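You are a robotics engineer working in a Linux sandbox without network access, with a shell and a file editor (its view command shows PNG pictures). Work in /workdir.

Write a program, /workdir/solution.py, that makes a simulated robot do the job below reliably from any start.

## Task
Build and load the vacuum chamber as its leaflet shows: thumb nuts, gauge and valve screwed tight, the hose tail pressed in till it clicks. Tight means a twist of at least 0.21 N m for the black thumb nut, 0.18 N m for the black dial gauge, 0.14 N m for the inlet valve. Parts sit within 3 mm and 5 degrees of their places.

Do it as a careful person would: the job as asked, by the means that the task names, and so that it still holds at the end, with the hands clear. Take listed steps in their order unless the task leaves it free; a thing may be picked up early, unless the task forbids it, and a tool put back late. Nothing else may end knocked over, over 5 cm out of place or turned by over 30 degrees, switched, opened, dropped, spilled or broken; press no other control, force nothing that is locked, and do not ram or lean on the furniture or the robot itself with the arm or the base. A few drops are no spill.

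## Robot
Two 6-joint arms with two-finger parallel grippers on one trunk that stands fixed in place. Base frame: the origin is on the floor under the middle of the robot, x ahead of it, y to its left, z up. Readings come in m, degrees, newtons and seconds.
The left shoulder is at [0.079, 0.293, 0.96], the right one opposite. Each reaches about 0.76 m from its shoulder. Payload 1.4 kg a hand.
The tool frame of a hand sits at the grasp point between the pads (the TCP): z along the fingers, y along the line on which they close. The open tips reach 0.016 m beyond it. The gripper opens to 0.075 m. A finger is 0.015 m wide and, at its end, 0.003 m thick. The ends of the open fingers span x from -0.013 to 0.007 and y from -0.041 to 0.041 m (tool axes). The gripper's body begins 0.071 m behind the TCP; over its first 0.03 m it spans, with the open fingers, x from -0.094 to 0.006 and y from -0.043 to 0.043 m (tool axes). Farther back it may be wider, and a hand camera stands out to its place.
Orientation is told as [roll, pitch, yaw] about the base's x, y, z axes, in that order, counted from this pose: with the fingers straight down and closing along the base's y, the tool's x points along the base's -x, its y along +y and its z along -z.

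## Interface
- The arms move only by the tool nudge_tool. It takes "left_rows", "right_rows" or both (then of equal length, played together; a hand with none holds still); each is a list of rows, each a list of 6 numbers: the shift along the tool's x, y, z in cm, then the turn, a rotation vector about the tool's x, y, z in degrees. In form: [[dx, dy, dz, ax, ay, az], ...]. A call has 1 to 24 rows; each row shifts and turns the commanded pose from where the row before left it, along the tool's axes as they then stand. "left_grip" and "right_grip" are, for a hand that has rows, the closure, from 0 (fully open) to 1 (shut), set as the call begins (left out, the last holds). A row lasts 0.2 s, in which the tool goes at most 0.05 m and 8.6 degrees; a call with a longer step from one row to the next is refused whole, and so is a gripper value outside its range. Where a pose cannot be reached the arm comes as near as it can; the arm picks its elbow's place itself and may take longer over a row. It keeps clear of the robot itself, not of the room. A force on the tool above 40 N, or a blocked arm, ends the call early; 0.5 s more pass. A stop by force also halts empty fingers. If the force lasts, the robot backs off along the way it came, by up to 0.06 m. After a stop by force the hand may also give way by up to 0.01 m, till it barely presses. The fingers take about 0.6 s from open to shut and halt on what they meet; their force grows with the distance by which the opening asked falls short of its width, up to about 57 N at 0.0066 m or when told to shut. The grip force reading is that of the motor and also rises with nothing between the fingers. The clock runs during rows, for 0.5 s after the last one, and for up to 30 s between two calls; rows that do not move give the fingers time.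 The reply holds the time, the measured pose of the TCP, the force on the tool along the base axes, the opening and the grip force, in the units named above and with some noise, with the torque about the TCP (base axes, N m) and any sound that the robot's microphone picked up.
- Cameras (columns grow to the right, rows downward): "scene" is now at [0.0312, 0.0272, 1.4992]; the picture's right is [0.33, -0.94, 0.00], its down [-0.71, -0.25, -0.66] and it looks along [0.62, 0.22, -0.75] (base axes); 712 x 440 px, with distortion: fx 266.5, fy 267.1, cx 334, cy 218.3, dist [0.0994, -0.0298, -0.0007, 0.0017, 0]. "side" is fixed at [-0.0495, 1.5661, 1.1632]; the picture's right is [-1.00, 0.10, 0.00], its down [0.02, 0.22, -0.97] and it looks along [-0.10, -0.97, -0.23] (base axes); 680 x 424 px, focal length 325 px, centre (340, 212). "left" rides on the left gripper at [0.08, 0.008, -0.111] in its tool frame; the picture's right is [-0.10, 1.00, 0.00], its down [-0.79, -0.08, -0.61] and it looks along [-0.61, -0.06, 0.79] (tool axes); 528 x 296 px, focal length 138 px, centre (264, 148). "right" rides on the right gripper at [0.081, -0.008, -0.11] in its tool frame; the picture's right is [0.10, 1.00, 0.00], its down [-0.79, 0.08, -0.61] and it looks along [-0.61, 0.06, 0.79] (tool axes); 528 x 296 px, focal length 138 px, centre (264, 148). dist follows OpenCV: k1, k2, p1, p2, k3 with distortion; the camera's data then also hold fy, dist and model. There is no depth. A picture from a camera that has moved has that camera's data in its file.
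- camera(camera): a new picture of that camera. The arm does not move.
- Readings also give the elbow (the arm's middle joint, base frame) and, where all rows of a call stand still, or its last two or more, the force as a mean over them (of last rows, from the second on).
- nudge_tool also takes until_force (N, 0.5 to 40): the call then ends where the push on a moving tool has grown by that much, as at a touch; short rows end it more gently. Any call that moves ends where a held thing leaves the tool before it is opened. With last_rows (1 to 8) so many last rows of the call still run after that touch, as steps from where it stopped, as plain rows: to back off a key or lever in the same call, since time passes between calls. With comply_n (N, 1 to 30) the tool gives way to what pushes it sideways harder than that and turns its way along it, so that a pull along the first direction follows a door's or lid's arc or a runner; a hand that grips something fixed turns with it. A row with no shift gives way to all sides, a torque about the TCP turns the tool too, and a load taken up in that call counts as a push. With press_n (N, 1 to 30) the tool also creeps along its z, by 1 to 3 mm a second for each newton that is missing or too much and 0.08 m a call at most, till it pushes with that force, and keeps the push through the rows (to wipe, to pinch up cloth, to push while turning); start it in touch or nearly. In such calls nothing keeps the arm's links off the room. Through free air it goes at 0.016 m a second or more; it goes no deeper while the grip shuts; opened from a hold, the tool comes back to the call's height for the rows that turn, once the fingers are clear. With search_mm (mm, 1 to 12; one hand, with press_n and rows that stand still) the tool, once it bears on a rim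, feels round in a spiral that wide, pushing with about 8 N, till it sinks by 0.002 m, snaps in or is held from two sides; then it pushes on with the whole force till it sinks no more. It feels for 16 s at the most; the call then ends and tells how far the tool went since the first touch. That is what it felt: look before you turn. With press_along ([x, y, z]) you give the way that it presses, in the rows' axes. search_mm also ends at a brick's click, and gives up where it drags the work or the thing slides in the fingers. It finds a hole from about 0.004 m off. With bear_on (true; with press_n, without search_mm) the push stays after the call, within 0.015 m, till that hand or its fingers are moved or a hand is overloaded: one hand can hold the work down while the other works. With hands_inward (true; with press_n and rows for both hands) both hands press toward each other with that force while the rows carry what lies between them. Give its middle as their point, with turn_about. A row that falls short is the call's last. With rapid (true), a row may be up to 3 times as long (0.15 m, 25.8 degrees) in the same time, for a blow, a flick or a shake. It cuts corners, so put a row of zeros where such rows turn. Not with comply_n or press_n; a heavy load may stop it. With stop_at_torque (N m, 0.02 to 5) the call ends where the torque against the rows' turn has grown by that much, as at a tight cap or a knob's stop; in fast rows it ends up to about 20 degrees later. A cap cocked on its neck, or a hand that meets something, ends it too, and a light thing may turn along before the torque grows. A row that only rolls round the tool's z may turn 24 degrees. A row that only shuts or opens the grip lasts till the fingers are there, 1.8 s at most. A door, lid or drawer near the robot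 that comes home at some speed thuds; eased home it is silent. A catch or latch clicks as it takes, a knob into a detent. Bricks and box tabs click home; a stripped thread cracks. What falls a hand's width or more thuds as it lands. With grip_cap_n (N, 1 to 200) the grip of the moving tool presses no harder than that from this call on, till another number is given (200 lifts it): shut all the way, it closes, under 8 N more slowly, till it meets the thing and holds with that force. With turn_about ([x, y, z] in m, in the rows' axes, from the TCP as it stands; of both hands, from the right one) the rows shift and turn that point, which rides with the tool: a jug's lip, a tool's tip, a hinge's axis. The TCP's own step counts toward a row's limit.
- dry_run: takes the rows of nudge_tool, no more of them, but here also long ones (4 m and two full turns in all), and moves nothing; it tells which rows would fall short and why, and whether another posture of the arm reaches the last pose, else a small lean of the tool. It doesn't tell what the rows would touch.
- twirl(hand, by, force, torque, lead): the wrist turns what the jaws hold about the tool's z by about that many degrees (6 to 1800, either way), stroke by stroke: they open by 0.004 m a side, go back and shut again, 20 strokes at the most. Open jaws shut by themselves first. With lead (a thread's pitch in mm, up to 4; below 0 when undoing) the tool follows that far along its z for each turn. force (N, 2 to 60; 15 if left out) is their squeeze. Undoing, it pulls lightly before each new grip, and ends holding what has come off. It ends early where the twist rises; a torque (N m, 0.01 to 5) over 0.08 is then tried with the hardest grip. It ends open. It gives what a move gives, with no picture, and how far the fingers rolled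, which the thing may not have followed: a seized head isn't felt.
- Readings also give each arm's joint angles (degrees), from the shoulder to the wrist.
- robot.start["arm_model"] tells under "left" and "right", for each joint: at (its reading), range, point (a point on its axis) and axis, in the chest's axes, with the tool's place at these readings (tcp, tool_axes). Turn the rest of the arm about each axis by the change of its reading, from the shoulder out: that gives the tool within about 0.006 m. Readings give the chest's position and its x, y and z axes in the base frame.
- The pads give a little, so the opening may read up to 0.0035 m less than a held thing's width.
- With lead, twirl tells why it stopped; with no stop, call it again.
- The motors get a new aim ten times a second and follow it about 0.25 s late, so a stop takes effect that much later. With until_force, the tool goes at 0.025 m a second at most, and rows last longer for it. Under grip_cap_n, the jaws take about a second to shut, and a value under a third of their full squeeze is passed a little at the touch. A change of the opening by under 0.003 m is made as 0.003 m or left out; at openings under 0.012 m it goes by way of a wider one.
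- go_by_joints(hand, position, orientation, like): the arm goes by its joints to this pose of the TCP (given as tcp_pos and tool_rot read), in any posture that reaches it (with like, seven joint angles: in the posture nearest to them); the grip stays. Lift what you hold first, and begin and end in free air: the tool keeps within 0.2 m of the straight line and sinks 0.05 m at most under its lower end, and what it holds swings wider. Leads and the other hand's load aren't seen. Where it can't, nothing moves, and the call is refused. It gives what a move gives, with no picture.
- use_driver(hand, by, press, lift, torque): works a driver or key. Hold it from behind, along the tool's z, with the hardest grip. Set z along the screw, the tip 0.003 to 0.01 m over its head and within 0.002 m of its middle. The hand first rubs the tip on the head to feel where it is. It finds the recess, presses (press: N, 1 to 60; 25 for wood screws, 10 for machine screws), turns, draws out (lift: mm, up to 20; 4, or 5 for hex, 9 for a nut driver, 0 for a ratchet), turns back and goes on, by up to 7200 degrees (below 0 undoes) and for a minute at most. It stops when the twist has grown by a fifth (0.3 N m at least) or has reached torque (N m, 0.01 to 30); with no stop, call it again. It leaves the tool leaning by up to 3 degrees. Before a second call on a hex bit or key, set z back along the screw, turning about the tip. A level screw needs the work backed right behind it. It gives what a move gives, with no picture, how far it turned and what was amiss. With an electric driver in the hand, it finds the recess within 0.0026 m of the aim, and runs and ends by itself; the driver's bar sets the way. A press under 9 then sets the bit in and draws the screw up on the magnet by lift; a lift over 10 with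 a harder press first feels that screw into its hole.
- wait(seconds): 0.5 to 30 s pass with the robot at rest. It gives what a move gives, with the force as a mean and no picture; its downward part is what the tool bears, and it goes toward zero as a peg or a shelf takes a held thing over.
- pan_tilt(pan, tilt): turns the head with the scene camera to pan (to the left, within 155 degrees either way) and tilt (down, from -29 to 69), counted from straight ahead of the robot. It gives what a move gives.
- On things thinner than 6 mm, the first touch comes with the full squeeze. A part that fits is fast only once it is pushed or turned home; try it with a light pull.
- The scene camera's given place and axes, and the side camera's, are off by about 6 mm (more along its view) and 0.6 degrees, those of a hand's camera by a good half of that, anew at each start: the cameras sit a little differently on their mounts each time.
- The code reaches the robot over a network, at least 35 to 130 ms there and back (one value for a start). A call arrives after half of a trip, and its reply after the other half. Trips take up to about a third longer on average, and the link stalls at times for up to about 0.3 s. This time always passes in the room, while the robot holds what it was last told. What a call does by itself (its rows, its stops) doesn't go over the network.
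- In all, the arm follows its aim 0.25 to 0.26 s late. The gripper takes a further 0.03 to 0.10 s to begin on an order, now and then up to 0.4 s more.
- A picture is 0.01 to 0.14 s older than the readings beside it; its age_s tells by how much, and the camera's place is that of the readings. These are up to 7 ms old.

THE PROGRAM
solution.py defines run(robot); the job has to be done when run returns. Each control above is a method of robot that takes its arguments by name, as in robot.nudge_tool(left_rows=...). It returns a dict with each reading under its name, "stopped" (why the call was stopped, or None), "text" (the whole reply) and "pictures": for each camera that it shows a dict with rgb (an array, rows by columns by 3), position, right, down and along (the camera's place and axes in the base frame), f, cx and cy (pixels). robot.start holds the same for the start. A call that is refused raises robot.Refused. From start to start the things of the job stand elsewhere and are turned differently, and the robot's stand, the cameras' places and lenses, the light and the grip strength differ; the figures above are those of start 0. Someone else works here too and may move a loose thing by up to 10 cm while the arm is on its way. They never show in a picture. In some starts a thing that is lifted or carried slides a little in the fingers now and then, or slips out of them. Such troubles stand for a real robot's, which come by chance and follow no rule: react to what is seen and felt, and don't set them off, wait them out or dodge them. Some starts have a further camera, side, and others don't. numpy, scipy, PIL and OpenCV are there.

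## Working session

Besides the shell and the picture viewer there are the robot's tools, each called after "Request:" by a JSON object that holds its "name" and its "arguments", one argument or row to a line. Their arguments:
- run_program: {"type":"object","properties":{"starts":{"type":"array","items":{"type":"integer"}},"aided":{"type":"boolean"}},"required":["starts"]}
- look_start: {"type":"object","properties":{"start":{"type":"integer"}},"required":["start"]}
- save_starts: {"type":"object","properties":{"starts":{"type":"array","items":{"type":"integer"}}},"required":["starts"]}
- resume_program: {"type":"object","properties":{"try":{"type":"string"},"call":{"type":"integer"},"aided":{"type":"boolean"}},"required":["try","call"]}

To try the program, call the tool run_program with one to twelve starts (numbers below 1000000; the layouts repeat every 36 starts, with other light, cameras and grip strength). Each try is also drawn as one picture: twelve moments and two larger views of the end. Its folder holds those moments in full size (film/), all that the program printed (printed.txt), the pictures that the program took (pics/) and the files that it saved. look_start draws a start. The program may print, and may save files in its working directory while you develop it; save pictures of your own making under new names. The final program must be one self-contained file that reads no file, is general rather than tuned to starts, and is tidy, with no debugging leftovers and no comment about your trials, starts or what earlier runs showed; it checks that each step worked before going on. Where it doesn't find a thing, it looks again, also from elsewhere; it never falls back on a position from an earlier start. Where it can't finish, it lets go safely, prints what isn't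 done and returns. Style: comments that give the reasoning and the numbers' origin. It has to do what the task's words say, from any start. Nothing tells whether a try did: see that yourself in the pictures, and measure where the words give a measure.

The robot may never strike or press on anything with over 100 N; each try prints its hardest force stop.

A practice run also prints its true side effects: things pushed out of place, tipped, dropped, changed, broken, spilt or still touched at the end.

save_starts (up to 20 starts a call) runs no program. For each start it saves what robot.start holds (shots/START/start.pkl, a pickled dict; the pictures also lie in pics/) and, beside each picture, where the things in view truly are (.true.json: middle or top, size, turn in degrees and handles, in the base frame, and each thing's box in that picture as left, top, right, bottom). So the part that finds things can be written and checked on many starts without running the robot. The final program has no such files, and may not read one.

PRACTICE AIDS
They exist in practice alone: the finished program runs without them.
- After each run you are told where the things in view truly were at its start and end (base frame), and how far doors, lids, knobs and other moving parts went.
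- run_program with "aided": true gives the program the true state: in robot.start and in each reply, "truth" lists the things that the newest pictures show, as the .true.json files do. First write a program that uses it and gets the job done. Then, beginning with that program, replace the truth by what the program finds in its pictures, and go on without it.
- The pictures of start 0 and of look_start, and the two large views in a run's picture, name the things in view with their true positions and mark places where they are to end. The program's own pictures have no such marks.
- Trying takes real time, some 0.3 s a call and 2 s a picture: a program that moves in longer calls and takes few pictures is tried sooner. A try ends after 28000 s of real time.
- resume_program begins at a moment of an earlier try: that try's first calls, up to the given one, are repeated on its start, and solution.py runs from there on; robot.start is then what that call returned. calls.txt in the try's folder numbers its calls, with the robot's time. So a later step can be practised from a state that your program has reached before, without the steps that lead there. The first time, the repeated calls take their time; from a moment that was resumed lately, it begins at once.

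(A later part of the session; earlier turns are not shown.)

```bash
cd /workdir && cat src/h_planning.py src/i_cell.py
```

```text
# ---------------------------------------------------------------------------
# Keeping clear. An arm is a cloud of balls (x, y, z, radius); the robot itself keeps
# clear only of its own body.
# ---------------------------------------------------------------------------

def finger_balls():
    """One finger with its pad at y = 0: a wedge, narrow at the tip. Rows: z, back edge's x, thickness."""
    balls = []
    for z, back, thick in ((14, -6, 3), (10.5, -9.5, 3.4), (6, -13.5, 4), (0, -19, 4.8), (-8, -26, 6), (-17, -34, 9),
                           (-28, -45, 14), (-42, -60, 20), (-57, -94, 26)):
        r = thick / 2
        count = int((FINGER_FRONT - back - thick) / max(1.7 * r, 4)) + 2
        balls += [(x, r, z, r) for x in np.linspace(back + r, FINGER_FRONT - r, count)]
    return np.array(balls)


FINGER_BALLS = finger_balls()


def hand_balls(sign, opening):
    fingers = FINGER_BALLS + [0, opening / MM / 2, 0, 0]
    plate = [(x, y, -80, 14) for x in np.linspace(-82, -6, 5) for y in (-31, -10.5, 10.5, 31)]
    motor = [(-44, 0, z, 31) for z in (-110, -135, -160, -185)] + [(-82, 0, -102, 14)]
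    camera = [(x, sign * x / 10, -120, 7) for x in range(-10, 75, 10)] + [(87, 8.5 * sign, -119, 17)]
    return np.vstack([fingers, fingers * [1, -1, 1, 1], plate, motor, camera]) * MM


def arm_balls(arm, q, opening):
    """Middles (..., n, 3) and radii for joint angles q: the links, the hand, then what it holds."""
    T, points, axes = arm.chain.frames(q)
    hand = hand_balls(arm.chain.sign, opening)
    if arm.held:
        hand = np.vstack([hand, np.insert(apply(arm.in_hand, arm.held.corners), 3, 0, axis=1)])
    shoulder, elbow, knuckle, wrist = (points[..., k, :] for k in (1, 2, 3, 4))
    out = arm.chain.sign * axes[..., 4, :]
    links = [wrist + 0.06 * out, knuckle + 0.04 * out] + [
        a + share * (b - a) for a, b in ((knuckle, elbow), (elbow, shoulder)) for share in (0, 0.2, 0.4, 0.6)]
    middles = np.concatenate([np.stack(links, -2),
                              hand[:, :3] @ np.swapaxes(T[..., :3, :3], -1, -2) + T[..., None, :3, 3]], -2)
    return middles, np.r_[np.full(len(links), 0.045), hand[:, 3]]


LINK_BALLS = 10
TRUNK = [box((-100, 172), (-440, 440), (770, 880)), Round(50, (865, 1600))]  # with the margin that the robot keeps


class Space:
    """What one arm has to keep clear of: the table, the trunk, the things, and the other arm in some postures."""

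    def __init__(self, arm, things, other=None, postures=None):
        self.arm, self.things, self.other = arm, list(things) + [Thing("trunk", np.eye(4), TRUNK)], None
        if other:
            middles, radii = arm_balls(other, np.array([other.q] if postures is None else postures), other.opening)
            kept = (radii > 4 * MM) | (np.arange(len(radii)) % 4 == 0)
            self.other = middles[:, kept].reshape(-1, 3), np.tile(radii[kept], len(middles))

    def gaps(self, q, opening, far=0.03):
        """Each ball's gap to the nearest obstacle, up to `far`."""
        if len(q) > 30 and q.ndim == 2:  # by halves, to spare memory
            return np.vstack([self.gaps(half, opening, far) for half in np.array_split(q, 2)])
        middles, radii = arm_balls(self.arm, q, opening)
        points, radii = middles.reshape(-1, 3), np.broadcast_to(radii, middles.shape[:-1]).ravel()
        gap = np.minimum(points[:, 2] - TABLE - radii, far)
        for thing in self.things:
            reach = apply(thing.T, thing.corners)
            near = np.all((points > reach.min(0) - (far + radii)[:, None])
                          & (points < reach.max(0) + (far + radii)[:, None]), 1)
            if near.any():
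                gap[near] = np.minimum(gap[near], thing.distance(points[near], far + radii[near]) - radii[near])
        if self.other:
            near = (((radii > 4 * MM) | (np.arange(len(radii)) % middles.shape[-2] % 4 == 0))
                    & np.all((points > self.other[0].min(0) - 0.15) & (points < self.other[0].max(0) + 0.15), 1))
            # The robot's own guard bends a move that brings the arms within a few centimetres.
            between = (cdist(points[near], self.other[0]) - self.other[1]).min(1) - radii[near] - 0.025
            gap[near] = np.minimum(gap[near], between)
        return gap.reshape(middles.shape[:-1])

    def clearance(self, q, opening):
        return self.gaps(q, opening).min(-1)

    def crowding(self, q, opening):
        """0 with room all round; grows as the links, the fingertips or the rest of the hand come near things."""
        hand = hand_balls(self.arm.chain.sign, opening)
        back = np.r_[np.full(LINK_BALLS, 0.3), norm(hand[:, [0, 2]] - [0, 0.015])]
        gaps = self.gaps(q, opening)[..., :len(back)]
        share = np.clip(gaps / np.minimum(2 * MM + 0.11 * back, 0.025), 0.01, 1)
        return sum(1 / share[..., (back >= low) & (back < high)].min(-1) - 1
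                   for low, high in ((0, 0.02), (0.02, 0.06), (0.06, 0.29), (0.29, 1)))

    def leg(self, a, b):
        count = int(np.abs((b - a) * [0.6, 0.6, 0.5, 0.3, 0.2, 0.15]).sum() / 0.015) + 2
        return np.linspace(a, b, count)

    def route(self, start, goal, opening, margin, least_x):
        """Joint angles from start to goal with `margin` all round; near its ends, with what these have."""
        ends = self.chain_points(np.array([start, goal]))
        at_ends = self.gaps(np.array([start, goal]), opening) - 1.5 * MM

        def clear(a, b):
            path = self.leg(a, b)
            points = self.chain_points(path)
            gone = norm(points[:, None] - ends).max(-1)
            wanted = np.minimum((at_ends + 0.15 * gone[..., None]).min(1), margin)
            return points[:, 0, 0].min() > min(least_x, *ends[:, 0, 0]) - 0.02 and np.all(self.gaps(path, opening) >= wanted)

        def taut(corners):
            for _ in range(24):  # cut corners, so that a load is carried no higher than it has to be
                k, (back, on) = random.integers(1, len(corners) - 1), random.uniform(0.15, 1, 2)
                cut = [corners[k] + share * (corners[k + way] - corners[k]) for way, share in ((-1, back), (1, on))]
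                if clear(*cut):
                    corners[k:k + 1] = cut
            return np.vstack([self.leg(a, b) for a, b in zip(corners, corners[1:])])

        if clear(start, goal):
            return self.leg(start, goal)
        random = np.random.default_rng(0)
        trees = [[start]], [[goal]]
        for attempt in range(240):
            tree, other = trees[attempt % 2], trees[1 - attempt % 2]
            branch = tree[0] if attempt < 40 else tree[random.integers(len(tree))]
            via = self.higher(branch[-1], other[0][0], random)
            if via is not None and clear(branch[-1], via):
                tree.append(branch + [via])
                for far_branch in sorted(other, key=lambda b: len(b) + norm(b[-1] - via))[:4]:
                    if clear(via, far_branch[-1]):
                        return taut((tree[-1] + far_branch[::-1])[::1 - 2 * (attempt % 2)])
        return None

    def chain_points(self, q):
        T = self.arm.chain.tool(q)
        return np.stack([T[..., :3, 3], T[..., :3, :3] @ np.array([0.087, 0, -0.119]) + T[..., :3, 3]], -2)

    def higher(self, q, toward, random):
        """A random posture above q; the hand tips outward where it has to, to get that high."""
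        chain = self.arm.chain
        if random.random() < 0.4:
            q = q + random.uniform(0, 0.6) * (toward - q) + random.normal(0, 8 * DEG, 6)
        T = chain.tool(q)
        out = unit((T[:3, 3] - chain.root) * [1, 1, 0])
        by = random.uniform(0.03, 0.2) * (EZ + np.r_[random.normal(0, 0.25, 2), 0] * (random.random() < 0.5))
        by -= random.uniform(0, 0.12) * out * (random.random() < 0.3)
        for tip in np.arange(0, 50, 10) * DEG:
            via = chain.solve(pose(turn(tip * np.cross(out, EZ)) @ T[:3, :3], T[:3, 3] + by))
            if self.arm.room(via) > 2 * DEG:
                return via
        return None


# ---------------------------------------------------------------------------
# The robot at its table: looking, getting about, and keeping track of the things.
# ---------------------------------------------------------------------------

# Places for the left hand's camera, mirrored for the right: TCP, then heading, lean and roll in degrees.
# They differ in every joint, so that each joint's offset shows, and stay 7 cm over the rods.
SURVEY = [((0.30, 0.42, 0.99), 5, 10, 0), ((0.47, 0.44, 0.98), -20, 30, 15), ((0.50, 0.22, 0.98), -25, 28, -20),
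          ((0.36, 0.22, 0.98), -55, 20, -35), ((0.33, 0.13, 0.99), 10, 20, 25), ((0.45, 0.05, 0.99), -35, 42, 0),
          ((0.27, 0.26, 0.97), -30, 5, 10)]
PARKED = ((0.24, 0.56, 1.06), 55, 25, 0)  # out of the head camera's way
WORKSPACE = (0.15, -0.45), (0.92, 0.72)
HEAD_TURNS = [(4, 55), (22, 50), (-16, 50)]  # pan and tilt; the first shows the whole workspace
COUNTS = {"nut": 3}


class Missing(Failed):
    def __init__(self, thing):
        super().__init__(f"the {thing.kind} is not where it was")
        self.thing = thing


class Cell:
    def __init__(self, robot):
        self.link = Link(robot)
        self.arms = [Arm(self.link, side) for side in ("left", "right")]
        self.things, self.gains, self.head_error, self.random = [], {}, np.eye(4), np.random.default_rng(0)
        self.front = self.left_end = None  # the table's edges
        self.first_views = []

    def all(self, kind):
        return [thing for thing in self.things if thing.kind == kind]

    def one(self, kind):
        return self.all(kind)[0]

    def other(self, arm):
        return self.arms[arm is self.arms[0]]

    def standing(self, but=()):
        return [t for t in self.things if t not in but and all(t is not arm.held for arm in self.arms)]

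    # ----- getting about

    def posture(self, arm, place):
        at, *angles = place
        heading, lean, roll = np.array(angles) * DEG * [arm.chain.sign, 1, arm.chain.sign]
        return arm.chain.solve(pose(hand_axes(heading, lean, roll), np.array(at) * [1, arm.chain.sign, 1]))

    def go(self, arm, q, pace=0.03, may_park=True):
        """Go round the things with a wide margin; failing that, with the other arm parked, or with a narrow one.

        A load is kept well over the table, where it can be taken up again if it slips.
        """
        arm.realign()
        for margin in (0.018, 0.018, 0.008) if may_park else (0.018, 0.008):
            least_x = self.front + 0.08 if arm.held and margin > 0.01 else -np.inf
            path = Space(arm, self.standing(), self.other(arm)).route(arm.q, q, arm.opening, margin, least_x)
            if path is not None:
                return arm.follow(arm.timed(path, pace))
            note("  no way", arm.side, margin)  #dev
            if may_park:
                self.park(self.other(arm))
        raise Failed(f"no clear way for the {arm.side} arm")

    def park(self, arm):
        q = self.posture(arm, PARKED)
        if norm(q - arm.q) > 10 * DEG:
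            self.go(arm, q, 0.035, False)

    def make_room(self, arm, postures):
        """Park the other arm if it stands near these postures."""
        other = self.other(arm)
        if Space(other, [], arm, postures).clearance(other.q, other.opening) < 0.012:
            self.park(other)

    # ----- looking

    def look(self, arm=None):
        """A picture from a hand's camera, or else from the head's."""
        if arm:
            view = arm.look()
        else:
            view = View(self.link.call("camera", camera="scene")["pictures"]["scene"])
            view.T = view.T @ self.head_error
        view.balance(self.gains.get(arm.side if arm else "scene", np.ones(3)))
        view.hands = [(hand_solids(a.opening, a.chain.sign), a.tool) for a in self.arms if a is not arm]
        return view

    def look_over(self, turn_number=0):
        for arm in self.arms:
            if not arm.held:
                self.park(arm)
        pan, tilt = HEAD_TURNS[turn_number]
        self.link.call("pan_tilt", pan=pan, tilt=tilt)
        return self.look()

    def hiding(self, *but):
        """The things that may stand between a camera and a part."""
        for arm in self.arms:
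            if arm.held:
                arm.held.T = arm.part
        return [(t.solids, t.T) for t in self.things if t not in but and t.solids
                and any(norm(t.T[:2, 3] - b.T[:2, 3]) < 0.2 for b in but)]

    def fit(self, views, thing, spread, T=None, reaches=(4, 3, 2, 1.5, 1.5), start=None):
        return Fit(views, thing.solids, thing.T if T is None else T, spread, self.hiding(thing), reaches, start)

    def sight(self, view, thing, T, doubt, rise, yaw):
        """The best fit of a resting part that may lie up to `doubt` beside T, `rise` mm higher and `yaw` degrees round."""
        spread, fits = level_spread(T, (5, 5, rise, 0.4, 0.4, yaw)), []
        for start in (turned(T, way * yaw * DEG * EZ) for way in (0, 1, -1)):
            if all(fit.match < 0.6 * thing.plainness for fit in fits):
                outline = Outline(view, thing.solids, start, self.hiding(thing))
                slides = [outline.best_slide(start, doubt)[0], 0 * EX] if len(outline.at) > 5 else [0 * EX]
                fits += [self.fit([view], thing, spread, shifted(start, by), (3, 3, 2, 1.5, 1.5)) for by in slides]
        return max(fits, key=lambda fit: fit.match)

    def set_pose(self, thing, T):
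        """Take over a part's place and yaw, for it and all that is built on it or lies on it."""
        change = flat(*T[:2, 3], 0, yaw_of(T @ inverse(thing.T))) @ inverse(flat(*thing.T[:2, 3]))
        for other in self.things:
            if other is thing or {"base": other.fitted, "tray": other.on_tray}.get(thing.kind):
                other.T = change @ other.T

    def anchored(self, view, main):
        """Correct a view's pose so that it shows the base or the tray as known; returns the correction.

        In their places they match by 0.5 to 0.95.
        """
        parts = [t for t in self.things if (t.on_tray if main.kind == "tray" else t.fitted and t.kind == "lid")]
        solids, others, fits = joined(main, parts), self.hiding(main, *parts), []
        start = inverse(view.arm.corrections.get(main.kind, np.eye(4))) @ main.T
        spread = (3, 3, 3, 0.5, 0.5, 0.5) if main.kind == "base" else (5, 5, 2, 0.4, 0.4, 1.5)
        for reaches in ((5, 4, 3, 2, 1.5, 1.5), (3, 2, 1.5, 1.5)):
            fits.append(Fit([view], solids, main.T, spread, others, reaches, start))
            start = pose(main.T[:3, :3], fits[0].T[:3, 3])  # the shiny rods can hold a fit at a wrong turn
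        outline = Outline(view, solids, main.T, others)
        if max(fit.match for fit in fits) < 0.5 and len(outline.at) > 5:  # far out, an arm may be a centimetre off
            right, down = outline.best_shift(12)[0] / view.f
            start = view.T @ pose(turn((-down, right, 0))) @ inverse(view.T) @ main.T
            far = Fit([view], solids, main.T, spread, others, (3, 2, 1.5, 1.5), start)
            fits += [far] * all(far.match > fit.match + 0.15 for fit in fits)
        fit = max(fits, key=lambda fit: fit.match)
        correction = view.arm.corrections[main.kind] = main.T @ inverse(fit.T) if fit.match > 0.4 else np.eye(4)
        note("    anchor", view.arm.side, (fit.T[:3, 3] - main.T[:3, 3]) * 1000, turn_vector(fit.T @ inverse(main.T)) / DEG, fit.match, fit.seen)  #dev
        if fit.match < (0.3 if main.kind == "base" else 0.43) - 0.1 * main.sought and fit.seen > 0.3:
            raise Missing(main)
        view.T = correction @ view.T
        return correction

    def watch(self, arm, points, camera, postures=None, steep=False, sought=None):
        """Put a hand's camera where it sees these points well, across the line of sight of another camera,
        and clear of the other arm in its postures. Tells whether it got there."""
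        worker, middle, count = self.other(arm), points.mean(0), 6000
        around_z, up, far, aside, lean, roll = self.random.uniform(
            [-180 * DEG, 10 * DEG, 0.10, -60 * DEG, 20 * DEG, -25 * DEG],
            [180 * DEG, 50 * DEG, 0.32, 60 * DEG, 85 * DEG, 25 * DEG], (count, 6)).T
        up, lean = up + steep * 30 * DEG, lean - steep * 20 * DEG
        poses = np.tile(np.eye(4), (count, 1, 1))
        poses[:, :3, :3] = about(2, around_z + np.pi + aside) @ about(1, -lean) @ about(2, roll) @ FINGERS_DOWN
        poses[:, :3, 3] = (middle + far[:, None] * (about(2, around_z) @ about(1, -up))[..., 0]
                           - poses[:, :3, :3] @ arm.mount[:3, 3])
        q = np.vstack([arm.q, arm.chain.solve(poses)])
        stay = np.arange(len(q)) == 0
        able = arm.room(q) > 3 * DEG
        q, stay = q[able], stay[able]
        cameras = arm.chain.tool(q) @ arm.mount
        seen = (points - cameras[:, None, :3, 3]) @ cameras[:, :3, :3]
        slopes = seen[..., :2] / np.maximum(seen[..., 2:], 0.01)
        # The picture spans slopes of 1.9 by 1.07; its own fingers fill the half with y over 0.
        inside = (np.abs(slopes[..., 0]) < 1.7) & (slopes[..., 1] > -0.98) & (slopes[..., 1] < -0.08)
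        sight, other_sight = (unit(middle - T[..., :3, 3]) for T in (cameras, camera))
        merit = inside.mean(1) ** 2 * norm(np.cross(sight, other_sight)) / (norm(seen.mean(1)) + 0.05) * (1 + 0.3 * stay)
        some = np.argsort(-merit)[:500]
        clearance = Space(arm, self.standing(), worker, postures).clearance(q[some], arm.opening)
        some = some[clearance > 0.015][:80]
        tool = worker.tool if postures is None else worker.chain.tool(postures[0])
        hiding = [(hand_solids(worker.opening, worker.chain.sign), tool)] + [
            (t.solids, t.T) for t in self.standing([sought])
            if t.kind in ("base", "tray", "lid", "gauge", "valve", "blank", "sinker") and norm(t.T[:2, 3] - middle[:2]) < 0.25]
        for k in some:
            merit[k] *= unhidden(points, cameras[k, :3, 3], hiding).mean()
        for k in sorted(some, key=lambda k: -merit[k])[:5]:
            try:
                note("  watch", merit[k], stay[k], (cameras[k, :3, 3] - middle) * 1000)  #dev
                if not stay[k]:
                    self.go(arm, q[k], may_park=False)
                return bool(merit[k] > 0.3)
            except Failed:
                continue
        return False

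    # ----- the first look round

    def survey(self):
        # Until the things are found, all up to the rods' height counts as taken.
        self.things = [Thing("unknown", np.eye(4), [box((170, 900), (-900, 900), (700, 915))])]
        views = [self.look_over()]
        for arm in self.arms:
            for place in SURVEY:
                self.go(arm, self.posture(arm, place), 0.035)
                views.append(self.look(arm))
            self.park(arm)
        self.take_stock(views)

    def take_stock(self, views):
        for arm in (None, *self.arms):
            own = [view for view in views if view.arm is arm]
            gains = wood_gains(own, grid(np.arange(0.36, 0.66, 0.01), np.arange(-0.1, 0.5, 0.01), TABLE))
            self.gains[arm.side if arm else "scene"] = gains
            for view in own:
                view.balance(gains)
        calibration = Calibration(self.arms, views)
        self.head_error = calibration.head_error
        self.find_parts(views)
        level = [thing for thing in self.things if thing.kind not in ("tube", "tray")]
        calibration.level(level, [TABLE + PAINT[thing.kind][0] * MM for thing in level])
        self.head_error = calibration.head_error
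        for thing in self.things:
            T = flat(*thing.T[:2, 3], TABLE + PAINT[thing.kind][0] * MM, yaw_of(thing.T))
            thing.T = Fit(nearest_views(views, T), thing.solids, T, (6, 6, 0.3, 0.05, 0.05, 3), self.hiding(thing),
                          reaches=(5, 4, 3, 2, 1.5, 1.5)).T
        tray, gasket, lid = self.one("tray"), self.one("black gasket"), self.one("lid")
        self.things += [*tray_parts(tray), Thing("clutter", tray.T), Thing("battens", flat(*gasket.T[:2, 3], TABLE)),
                        Thing("stand", flat(*lid.T[:2, 3], TABLE, yaw_of(lid.T)))]
        self.first_views, (self.front, self.left_end) = views, table_edges(views[0])

    def find_parts(self, views):
        front, left_end = table_edges(views[0])
        found, table = [], ((front, WORKSPACE[0][1]), (WORKSPACE[1][0], left_end))
        for kind in PAINT:
            count = COUNTS.get(kind, 1)
            known = found + [part for tray in found if tray.kind == "tray" for part in tray_parts(tray)]
            fits = search(views, kind, *table, known, count)
            for turn_number in range(1, len(HEAD_TURNS)):
                if len(fits) < count:
                    fits = search([self.look_over(turn_number)] + views[1:], kind, *table, known, count)
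            for view in views[1:]:
                if len(fits) < count:
                    fits += search([view] + [v for v in views if v is not view], kind, *table,
                                   known + [Thing(kind, fit.T) for fit in fits], count - len(fits))
            if len(fits) < count:
                raise Failed(f"the {kind} was not found")
            found += [Thing(kind, fit.T) for fit in fits]
        self.things = found
```

```bash
cd /workdir && cat src/j_grips.py src/l_arranging.py
```

```text
# ---------------------------------------------------------------------------
# Grips. The fingers close level on an upright part; the hand may lean about that line,
# which lengthens its reach. About 20 degrees suits the slant of the fingertips best.
# ---------------------------------------------------------------------------

PAD = np.array([(x, 0, z) for z in np.arange(-15, 16.1, 0.5) for x in np.arange(-9, 6.1, 0.5)
                if x > -6 - 1.1 * (16 - z)]) * MM
LEANS = np.array([0, 6, 12, 18, 24, 30, 36, 42, 47, 52]) * DEG
BOTH_WAYS = (0, 180)

# kind: [(where on the part, directions of closing, width there, height of the fingertips and of the
#         top of the faces they grip, how much worse this grip is than the best)], in mm and degrees
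PINCHES = {
    "base": [(45 * np.array([np.cos(a * DEG), np.sin(a * DEG)]), (a, a + 180), 2.6, 14.5, 25.6, 0)
             for a in range(0, 360, 10)],
    "black gasket": [((54.2, 0), BOTH_WAYS, 11.3, tip, 4, cost) for tip, cost in ((-1.5, 0), (0.9, 3))],
    "red gasket": [((53.3, 0), BOTH_WAYS, 13, 2, 10, 0)],
    "tube": [((51.4, 0), BOTH_WAYS, 5.2, 88, 110, 0)],
    "cradle": [((x, 0), (90,), 30, 10, 20, (x / 20) ** 2) for x in (-31, -20, 0, 20, 31)] + [
        ((x, 0), (0,), 2.4, 15.5, 20, 5) for x in (-36.3, 36.3)],
    "blank": [((0, 0), (0,), 20, 58, 80, 0), ((0, 0), (0,), 20, 66, 80, 1)],
    "sinker": [((0, 0), (90,), 30, 3, 12, 0)] + [((0, 0), range(0, 180, 15), 13, 14, 24, 1)],
    "lid": [(at, range(30, 360, 60), 26, 8, 16, 0) for at in PORTS.values()],
    "washer": [((0, 0), (0,), 22, -3.5, 2, 0), ((0, 0), (0,), 22, 0.9, 2.9, 8)],
    "nut": [((0, 0), (0,), 30, 3, 15, 0)],
    "ring": [((0, 0), (0,), 20, -1.5, 3, 0), ((0, 0), (0,), 20, 0.9, 3.9, 8)],
    "valve": [((0, 0), range(0, 360, 20), 19, 31.5, 43.7, 0)],
    "gauge": [((0, 0), (90, 270), 22, 40, 62, 0)],
    "tail": [((0, 0), (0,), 8, 13.5, 30, 0)],
}
# Further pinches for a part that has toppled: (middle, line of closing, width)
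GIRTHS = {"blank": [((0, 0, z), EX, 20) for z in (12, 40)], "gauge": [((0, 0, 42), EX, 52)],
          "cradle": [((x, 0, 10), EZ, 20) for x in (12, 32)],
          "sinker": [((22, y, 6), EZ, 12) for y in (-9, 9)] + [((28, 0, 6), EY, 30), ((0, 0, 23), EX, 13)],
          "nut": [((0, 0, 7.7), EZ, 15.4)], "valve": [((0, 0, 16.3), EZ, 54.7)],
          "tail": [((0, 0, 11), EZ, 44), ((0, 0, 4.8), EX, 14.8)]}
SIDE_ROOM, SEAT_ROOM = 8 * MM, 4 * MM  # between each open finger and the part: to take it, and to let it go
STEEPEST_PINCH = 0.65  # sine of its line's slope; any steeper, one finger is under the part


class Grip:
    """The tool's pose T in a part's axes, with the pads' touching part centred on `at`."""

    def __init__(self, at, across, lean, width, tip, top, cost=0.0):
        R = hand_axes(across - np.pi / 2, lean)
        pad = PAD @ R.T
        height = tip * MM - pad[:, 2].min()
        touching = pad[pad[:, 2] + height < top * MM].mean(0)
        self.T = pose(R, np.r_[np.array(at) * MM - touching[:2], height])
        self.lean, self.width, self.tip = lean, width * MM, tip * MM
        self.span = self.width  # what the fingers have to pass on their way down
        self.cost, self.rough = cost + abs(lean - 20 * DEG) / (30 * DEG), False


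def grips_for(kind):
    leans = [*LEANS, 60 * DEG, 68 * DEG] if kind == "tube" else LEANS  # on a lower part, the camera would meet the table
    return [Grip(at, across * DEG, lean, *rest) for at, directions, *rest in PINCHES[kind]
            for across in directions for lean in leans]


def toppled_grips(thing, T):
    """Grips on a part that lies at T, along those of its pinches that are not too steep.

    Taken with the hand leaned far back, it comes upright as the hand leans forward.
    """
    pinches = [(np.r_[at, (tip + top) / 2], turn(across * DEG * EZ)[:, 0], width, cost)
               for at, directions, width, tip, top, cost in PINCHES[thing.kind] for across in directions if across < 180]
    grips, seen = [], set()
    for U, (at, line, width, cost), way in itertools.product(
            thing.alike(T), pinches + [(*girth, 2) for girth in GIRTHS.get(thing.kind, [])], (1, -1)):
        line, side = way * U[:3, :3] @ line, unit(np.cross(EZ, way * U[:3, :3] @ line))
        frame = pose(np.column_stack([line, side, np.cross(line, side)]), apply(U, np.array(at) * MM))
        if abs(line[2]) < (STEEPEST_PINCH if thing.symmetry else 0.1) and frame.round(3).tobytes() not in seen:
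            seen.add(frame.round(3).tobytes())
            for lean, depth in itertools.product([*-LEANS[1:8], *LEANS], (3, 7)):
                grip = Grip((0, 0), 0, lean, width, -depth, depth, cost + 2 / depth + 3 * abs(line[2]))
                grip.T, grip.rough = inverse(T) @ frame @ grip.T, True
                grip.span += round(2 * abs(line[2])) * 14 * MM
                grips.append(grip)
    return grips


def upright_ways(arm, poses, rise):
    """Joint angles (..., 5, 6) along the straight way up from tool poses."""
    poses = np.repeat(poses[..., None, :, :], 5, -3)
    poses[..., 2, 3] += rise * np.array([0, 0.2, 0.45, 0.7, 1])
    return arm.chain.solve(poses)


def way_costs(space, poses, rise, opening):
    """How poor each tool pose is, with the way up from it: inf if it is unreachable or in something."""
    q = upright_ways(space.arm, poses, rise)
    room = space.arm.room(q).min(-1)
    costs = np.full(room.shape, np.inf)
    able = np.argwhere((room > 1.5 * DEG) & (np.abs(poses[..., 2, 1]) < STEEPEST_PINCH))
    for first in range(0, len(able), 100):
        some = tuple(able[first:first + 100].T)
        # Leaned farther than it ever has to for reach, the hand is hard to steer.
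        lean = np.arctan2(-poses[some][:, 2, 0], -poses[some][:, 2, 2])
        crowding = space.crowding(q[some], opening).max(-1) + (np.maximum(lean - LEANS[-1], 0) / (8 * DEG)) ** 2
        # The wrist's sideways joint is best near its middle: there its small steps move the tip level.
        sideways = (q[some][:, 0, 4] - 90 * DEG) / (35 * DEG)
        stretched = np.maximum(52 * DEG - q[some][:, 0, 2], 0) / (14 * DEG)  # a nearly straight elbow creeps
        costs[some] = np.where(crowding < 12, crowding + 8 * DEG / room[some] + sideways ** 2 + stretched ** 2, np.inf)
    return costs


def overhangs(things):
    """The room under the fitted lid: a hand can't come down into it."""
    rim = SHAPES["lid"][0][0].corners / MM
    return [Thing("overhang", t.T, [Prism(rim, (-130, 0))]) for t in things if t.kind == "lid" and t.fitted]


class Plan:
    """Which arm takes a part with which grip, and the part's pose at each end."""

    def __init__(self, cost, arm=None, grip=None, poses=None):
        self.cost, self.arm, self.grip, self.poses = cost, arm, grip, poses


def best_plan(arms, thing, ends, grips=None):
    """`ends` are (the poses that the part may have there, rise, room beside the fingers, things around)."""
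    first, best = ends[0][0][0], Plan(np.inf)
    grips = grips or (toppled_grips(thing, first) if toppled(first) else grips_for(thing.kind))
    for arm, span in itertools.product(arms, {grip.span for grip in grips}):
        some = [grip for grip in grips if grip.span == span]
        costs, chosen = np.array([grip.cost for grip in some]), []
        for poses, rise, side_room, things in ends:
            live, tools = costs < best.cost, np.array(poses) @ np.array([grip.T for grip in some])[:, None]
            each = np.full(tools.shape[:2], np.inf)
            each[live] = way_costs(Space(arm, things + overhangs(things)), tools[live], rise, span + 2 * side_room)
            for side, axes in thing.missed * (not chosen):  # after a miss, try the other hand, or turn it by 18 degrees
                each += (side == arm.side) * (1 + 2 * (np.sum(tools[..., :3, :3] * axes, (-2, -1)) > 2.9))
            costs, chosen = costs + each.min(1), chosen + [np.array(poses)[each.argmin(1)]]
        if costs.min() < best.cost:
            best = Plan(costs.min(), arm, some[costs.argmin()], [poses[costs.argmin()] for poses in chosen])
    return best


# ---------------------------------------------------------------------------
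# Arranging the table. The arms can circle a screw only within about 0.52 m of their
# shoulders, so the base is drawn near first, and parts in its way are set aside.
# ---------------------------------------------------------------------------

BASE_RADIUS = 88 * MM
DRAG_ROOM = 5 * MM  # between the open fingers and the base's spigot
BOTHER = {"nut": 1.0, "cradle": 1.0, "sinker": 1.0, "tube": 3.0}  # of setting a part aside; the rest stay put


def segment_distance(points, start, ends):
    """The least level distance of any of the points from each way from `start` to one of `ends`."""
    ways, points = (ends - start)[:, None, :2], (points - start)[:, :2]
    share = np.clip(np.sum(points * ways, -1) / (np.sum(ways * ways, -1) + 1e-12), 0, 1)
    return norm(points - share[..., None] * ways).min(1)


class Arranging(Handling):
    def free_spots(self, thing, arms, reserved):
        """Places on the table for a part, roomy and handy for these arms, best first."""
        size = norm(thing.size) / 2 + 5 * MM if toppled(thing.T) else norm(thing.corners[:, :2]).max()
        nearest = max(self.front + size + 0.01, 0.29)  # any nearer, the hand meets the trunk
        spots = grid(np.arange(nearest, 0.68, 0.01), np.arange(-0.3, self.left_end - size, 0.01), TABLE)
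        room = np.min([t.shadow_distance(spots) - 0.2 * t.bounds[1][2]
                       for t in self.standing([thing]) + reserved], 0) - size
        cost = (0.02 / np.clip(room, 1e-6, 0.05)) ** 2 + norm(spots - thing.T[:3, 3]) / 0.25
        cost += np.max([(np.abs(reach_to(arm, spots) - 0.38) / 0.17) ** 3 for arm in arms], 0)
        if thing.kind == "lid":  # only there does it lie level
            yield self.one("stand").T[:3, 3]
        yield from (spot for _, spot in cheapest(spots, np.where(room > 6 * MM, cost, np.inf), 0.04))

    def put_down(self, arm, T):
        way = upright_ways(arm, T @ inverse(arm.in_hand), LIFT)
        self.make_room(arm, way)
        self.go(arm, way[-1], 0.02)
        arm.move(arm.hover(T, 8 * MM))
        arm.swing_to(T[2, 3] + 3 * MM)
        arm.dip(T[2, 3] - 4 * MM)
        self.let_go(arm, shifted(T, (arm.part - T)[:3, 3] * [1, 1, 0]), LIFT + 10 * MM, SIDE_ROOM)

    def lay_by(self, arm):
        """Put the held part down wherever this grip allows."""
        thing, fall = arm.held, 0 if arm.grasp.rough else max(MM - arm.grasp.tip, 0)  # the fingertips may reach under it
        for spot, rest in itertools.product(itertools.islice(self.free_spots(thing, [arm], []), 8), thing.rests()):
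            end = thing.laid_out(rest, spot + fall * EZ, every=True), LIFT, SIDE_ROOM, self.standing()
            plan = best_plan([arm], thing, [end], [arm.grasp])
            if plan.arm:
                self.put_down(arm, plan.poses[0])
                thing.T = lifted(thing.T, -fall)
                return
        raise Failed(f"no free place for the {thing.kind}")

    def set_aside(self, thing, reserved=(), onward=()):
        """Move a loose part to a free place, from where it is easy to take on to the `onward` end.

        A toppled part is righted on the way; failing that, it is laid so that it can be righted next.
        """
        here, moves, rests = self.on_table(thing), [], thing.rests()
        arm = best_plan(self.arms, thing, [here]).arm
        if not arm:
            return self.draw_out(thing)
        arms = [arm] + [best_plan(self.arms, thing, [end]).arm or arm for end in onward]
        own = int(np.argmax([max(rest[2] @ T[2, :3] for T in thing.alike(thing.T)) for rest in rests]))
        rests = rests[own if thing.kind in STEMMED else 0:own + 1]
        for spot in itertools.islice(self.free_spots(thing, arms, list(reserved)), 8):
            for rank, rest in enumerate(rests):
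                unfinished = (tilt_of(rest) / (25 * DEG)) ** 2
                if any(cost < unfinished + 3 for cost, _ in moves):
                    continue
                better = [U for other in rests[:rank] for T in thing.laid_out(other, spot, every=True)
                          for U in (thing.alike(T) if thing.symmetry else [T])]
                ends = [(better, LIFT, SIDE_ROOM, self.standing([thing]))] if better else onward
                for T in thing.laid_out(rest, spot):
                    poses, *there = self.on_table(thing, T)
                    plan = best_plan(self.arms, thing, [here, (thing.alike(T) if thing.symmetry else poses, *there)])
                    if plan.arm:
                        then = best_plan(self.arms, thing, [(poses, *there), *ends]).cost
                        then = then if rest is rests[-1] else min(then, 12)  # a better rest is a gain in any case
                        moves.append((plan.cost + then + unfinished * self.random.uniform(1, 1.2), plan))
            cost, plan = min(moves, key=lambda move: move[0], default=(np.inf, None))
            if cost < np.inf:
                note("ASIDE", thing.kind, plan.arm.side, plan.cost, cost, plan.grip.lean / DEG, fmt(thing.T), fmt(plan.poses[1]))  #dev
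                self.take(plan, thing)
                self.put_down(plan.arm, plan.poses[1])
                return self.locate(thing) if plan.grip.rough else None  # it may have settled otherwise
        raise Failed(f"no free place for the {thing.kind}")

    def slides(self, thing):
        """Level ways on which a part meets nothing, with the cost of taking it at their ends."""
        others, corners = self.standing([thing]), apply(thing.T, thing.corners) + 3 * MM * EZ
        for length, angle in itertools.product((0.04, 0.07, 0.1), np.arange(12) * 30 * DEG):
            way = length * turn(angle * EZ)[:, 0]
            gaps = np.array([[t.distance(corners + share * way, 0.01).min() for t in others]
                             for share in np.linspace(0, 1, 6)])
            if (gaps >= np.minimum(gaps[0], 0.01) - MM).all() and (corners + way)[:, 0].min() > self.front:
                yield best_plan(self.arms, thing, [self.on_table(thing, shifted(thing.T, way))]).cost + length / 0.03, way

    def strokes(self, thing, way):
        """Ways to put the shut fingertips on a part's leading edge and move them by `way`: (cost, arm, postures).

        Rolled on its side, the hand can lean lower than for any grip, and reaches 4 cm farther.
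        """
        middle = apply(thing.T, thing.middle)
        edge = ((apply(thing.T, thing.corners) - middle) @ unit(way)).max()
        inset = 21 * MM if "gasket" in thing.kind else 10 * MM  # rubber clings to the table, so it is hooked by its hole
        column = middle + unit(way) * max(edge - inset, 0) + np.outer(np.arange(60, -60, -1) * MM, EZ)
        touch = column[np.argmax(thing.distance(column, 0.02) < 12 * MM)] - 10 * MM * EZ
        for arm, lean, roll in itertools.product(self.arms, (0, 20, 40, 50, 55, 60, 64), (0, 45, -45, 90, -90)):
            out = touch - arm.chain.root
            axes = hand_axes(np.arctan2(out[1], out[0]), lean * DEG, roll * DEG)
            tools = [pose(axes, touch - FINGER_END * MM * axes[:, 2] + share * way) for share in (0, 0.5, 1)]
            q = upright_ways(arm, np.array(tools), LIFT)
            if arm.room(q).min() > DEG:
                yield Space(arm, self.standing([thing])).crowding(q, 0).max() + 8 * DEG / arm.room(q).min(), arm, q

    def draw_out(self, thing):
        """Slide a part that no hand can take to where one can, pressing on it with 3 N."""
        draws = [(cost + more, arm, q, way) for cost, way in self.slides(thing) if cost < np.inf
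                 for more, arm, q in self.strokes(thing, way) if more < 15]
        if not draws or np.ptp(thing.corners @ thing.T[2, :3]) > 0.06:  # a tall part would topple
            raise Failed(f"neither hand can take the {thing.kind}")
        cost, arm, q, way = min(draws, key=lambda draw: draw[0])
        note("DRAW", thing.kind, arm.side, cost, way * 1000, q[0, 0] / DEG)  #dev
        self.make_room(arm, q.reshape(-1, 6))
        arm.grip(0)
        self.go(arm, q[0, -1])
        arm.move(arm.hover(arm.chain.tool(q[0, 0]), 8 * MM))
        arm.dip(arm.chain.tool(q[0, 0])[2, 3] - 10 * MM)
        note("  touch", (arm.tool - arm.chain.tool(q[0, 0]))[:3, 3] * 1000)  #dev
        arm.move(shifted(arm.tool, way), 0.005, push=pushing(-2 * EZ, *[unit(way) - 3 * EZ] * 4), at=FINGER_END * MM * EZ)
        note("  drawn", (arm.tool - arm.chain.tool(q[0, 0]))[:3, 3] * 1000)  #dev
        thing.T = shifted(thing.T, way)
        arm.rest()
        arm.rise(LIFT)
        self.locate(thing)

    def in_the_way(self, thing, sites):
        """Whether the base would come too near a thing on its way to each site."""
        start = self.one("base").T[:3, 3]
        gap = segment_distance(apply(thing.T, thing.corners), start, np.vstack([start, sites])) - BASE_RADIUS
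        return gap[1:] < min(12 * MM, gap[0] - 1 * MM)

    def sites(self):
        """Places for the base with their costs, the cheapest first."""
        base = self.one("base")
        start = base.T[:3, 3]
        sites = np.vstack([start, grid(np.arange(self.front + 0.095, 0.6, 0.01), np.arange(-0.02, 0.22, 0.01), TABLE)])
        rods = sites[:, None] - start + apply(base.T, np.insert(RODS, 2, 0, axis=1) * MM)
        left, right = (reach_to(arm, rods) for arm in self.arms)
        # One arm has to circle each rod; the right one has to reach the middle with the tray's parts.
        cost = (np.maximum(np.minimum(left, right).max(1) - 0.47, 0) / 0.035) ** 2
        cost += (np.maximum(right.mean(1) - 0.53, 0) / 0.045) ** 2
        drag = 1 + norm(sites - start) / 0.15
        for thing in self.standing([base]):
            drag[self.in_the_way(thing, sites)] += BOTHER.get(thing.kind, np.inf)
        return cheapest(sites, cost + np.r_[0, drag[1:]], 0.025)

    def base_way(self, site):
        base = self.one("base")
        return [Thing("base", shifted(base.T, share * (site - base.T[:3, 3]))) for share in np.linspace(0, 1, 6)]

    def movable(self):
        """The parts that may be set aside; the nuts last, since they find room anywhere."""
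        return sorted((t for t in self.things if t.kind in BOTHER), key=lambda t: (t.kind == "nut", t.T[0, 3]))

    def homeless(self, site):
        """How many parts in the base's way would find no free place."""
        trial, count = copy.copy(self), 0
        trial.things = [copy.copy(thing) for thing in self.things]
        for thing in trial.movable():
            if trial.in_the_way(thing, site):
                spot = next(trial.free_spots(thing, [self.nearer_arm(thing)], self.base_way(site)), None)
                thing.T, count = (thing.T, count + 1) if spot is None else (flat(*spot), count)
        return count

    def clear_way(self, site):
        """Set aside what lies in the base's way, and what would be hard to take once the chamber stands at the site."""
        base, reserved = self.one("base"), self.base_way(site)
        chamber = Thing("chamber", flat(*site), [Round(86, (0, ROD_TOP))])
        for thing in self.movable():
            now, then = (best_plan(self.arms, thing, [(*self.on_table(thing)[:3], around_it)]).cost
                         for around_it in (self.standing(), self.standing([base]) + [reserved[-1], chamber]))
            if self.in_the_way(thing, site) or (then > now + 3 and list(self.free_spots(thing, self.arms, reserved))):
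                self.persist(thing, lambda: self.set_aside(thing, reserved))

    def drag_plan(self, site):
        base = self.one("base")
        way, grips, stages = site - base.T[:3, 3], grips_for("base"), self.base_way(site)
        things = [t for t in self.standing([base]) if not self.in_the_way(t, site)]
        for grip in grips:  # a pull that misses the middle twists the grip
            miss = norm(np.cross(unit(way), base.T[:3, :3] @ grip.T[:3, 3] * [1, 1, 0]))
            grip.cost = (grip.cost + miss / 0.025) * len(stages) / 2
        return best_plan(self.arms, base, [([t.T], APPROACH["base"], DRAG_ROOM, things + [t]) for t in stages], grips)

    def drag_base(self, site):
        """Slide the base by the wall of its spigot; it is too heavy to lift, and moves at about 15 N."""
        base, plan = self.one("base"), self.drag_plan(site)
        if not plan.arm:
            raise Failed("no way to draw the base near")
        note("DRAG", plan.arm.side, plan.cost, plan.grip.lean / DEG, (site - base.T[:3, 3]) * 1000, base.T[:3, :3] @ plan.grip.T[:3, 3] * 1000)  #dev
        self.reach_for(plan, base, DRAG_ROOM)
        self.close_on(plan.arm, base, plan.grip)
        try:
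            self.pull(plan.arm, base, site - base.T[:3, 3])
        finally:
            plan.arm.rest(3)
            plan.arm.grip(plan.grip.width + 2 * DRAG_ROOM)
            plan.arm.rise(APPROACH["base"])
        self.find_again(base, plan.arm, 15 * MM)

    def pull(self, arm, thing, way):
        """Go `way` in short stretches; the force is raised while the hand lags, and eased while it leads."""
        start, in_hand = arm.tool, inverse(arm.tool) @ thing.T
        middle, count = apply(in_hand, 20 * MM * EZ), int(norm(way) / 0.015) + 1
        last, push = np.zeros(6), np.r_[13 * unit(way), 0, 0, 0]
        for k in range(count):
            here, there = (shifted(start, way * share / count) for share in (k, k + 1))
            arm.follow(arm.timed(arm.line(there, here), 0.004), push=[last, push], at=middle)
            self.set_pose(thing, arm.tool @ in_hand)
            lag, twist = apply(there, middle) - apply(arm.tool, middle), turn_vector(there @ inverse(arm.tool))[2]
            note("    pull", push, lag * 1000, twist / DEG, arm.opening * 1000)  #dev
            last, push = push, push + np.r_[250 * lag[:2], 0, 0, 0, 5 * twist]
            if norm(push[:2]) > 28 or arm.opening < 1 * MM:
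                raise Failed(f"the {thing.kind} does not follow the hand")

    def measure_base(self):
        """Fit the base anew from both hands: all that follows is measured against it."""
        base, views = self.one("base"), []
        for arm in self.arms:
            out = unit((base.T[:3, 3] - arm.chain.root) * [1, 1, 0])
            axes = hand_axes(np.arctan2(out[1], out[0]), 35 * DEG)
            q = arm.chain.solve(pose(axes, base.T[:3, 3] - 0.07 * out + 0.21 * EZ))
            if arm.room(q) > 2 * DEG:
                self.make_room(arm, q[None])
                self.go(arm, q)
                views.append(self.look(arm))
        # It may have slid in the fingers; a centimetre off, its round rims still match by 0.35.
        starts = (base.T @ flat(x * MM, y * MM, 0, yaw * DEG) for x, y, yaw in itertools.product(*[(0, -12, 12)] * 2, (0, -8, 8)))
        fits = [self.fit(views, base, (6, 6, 1, 0.3, 0.3, 3), T, (5, 4, 3, 2, 1.5, 1.5)) for T in starts]
        fit = max(fits, key=lambda fit: fit.match + 0.05 * (fit is fits[0]))
        note("BASE", fmt(base.T), fmt(fit.T), fit.match)  #dev
        if fit.match < (0.35 if base.sought else 0.5):
            raise Missing(base)
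        self.set_pose(base, fit.T)
```

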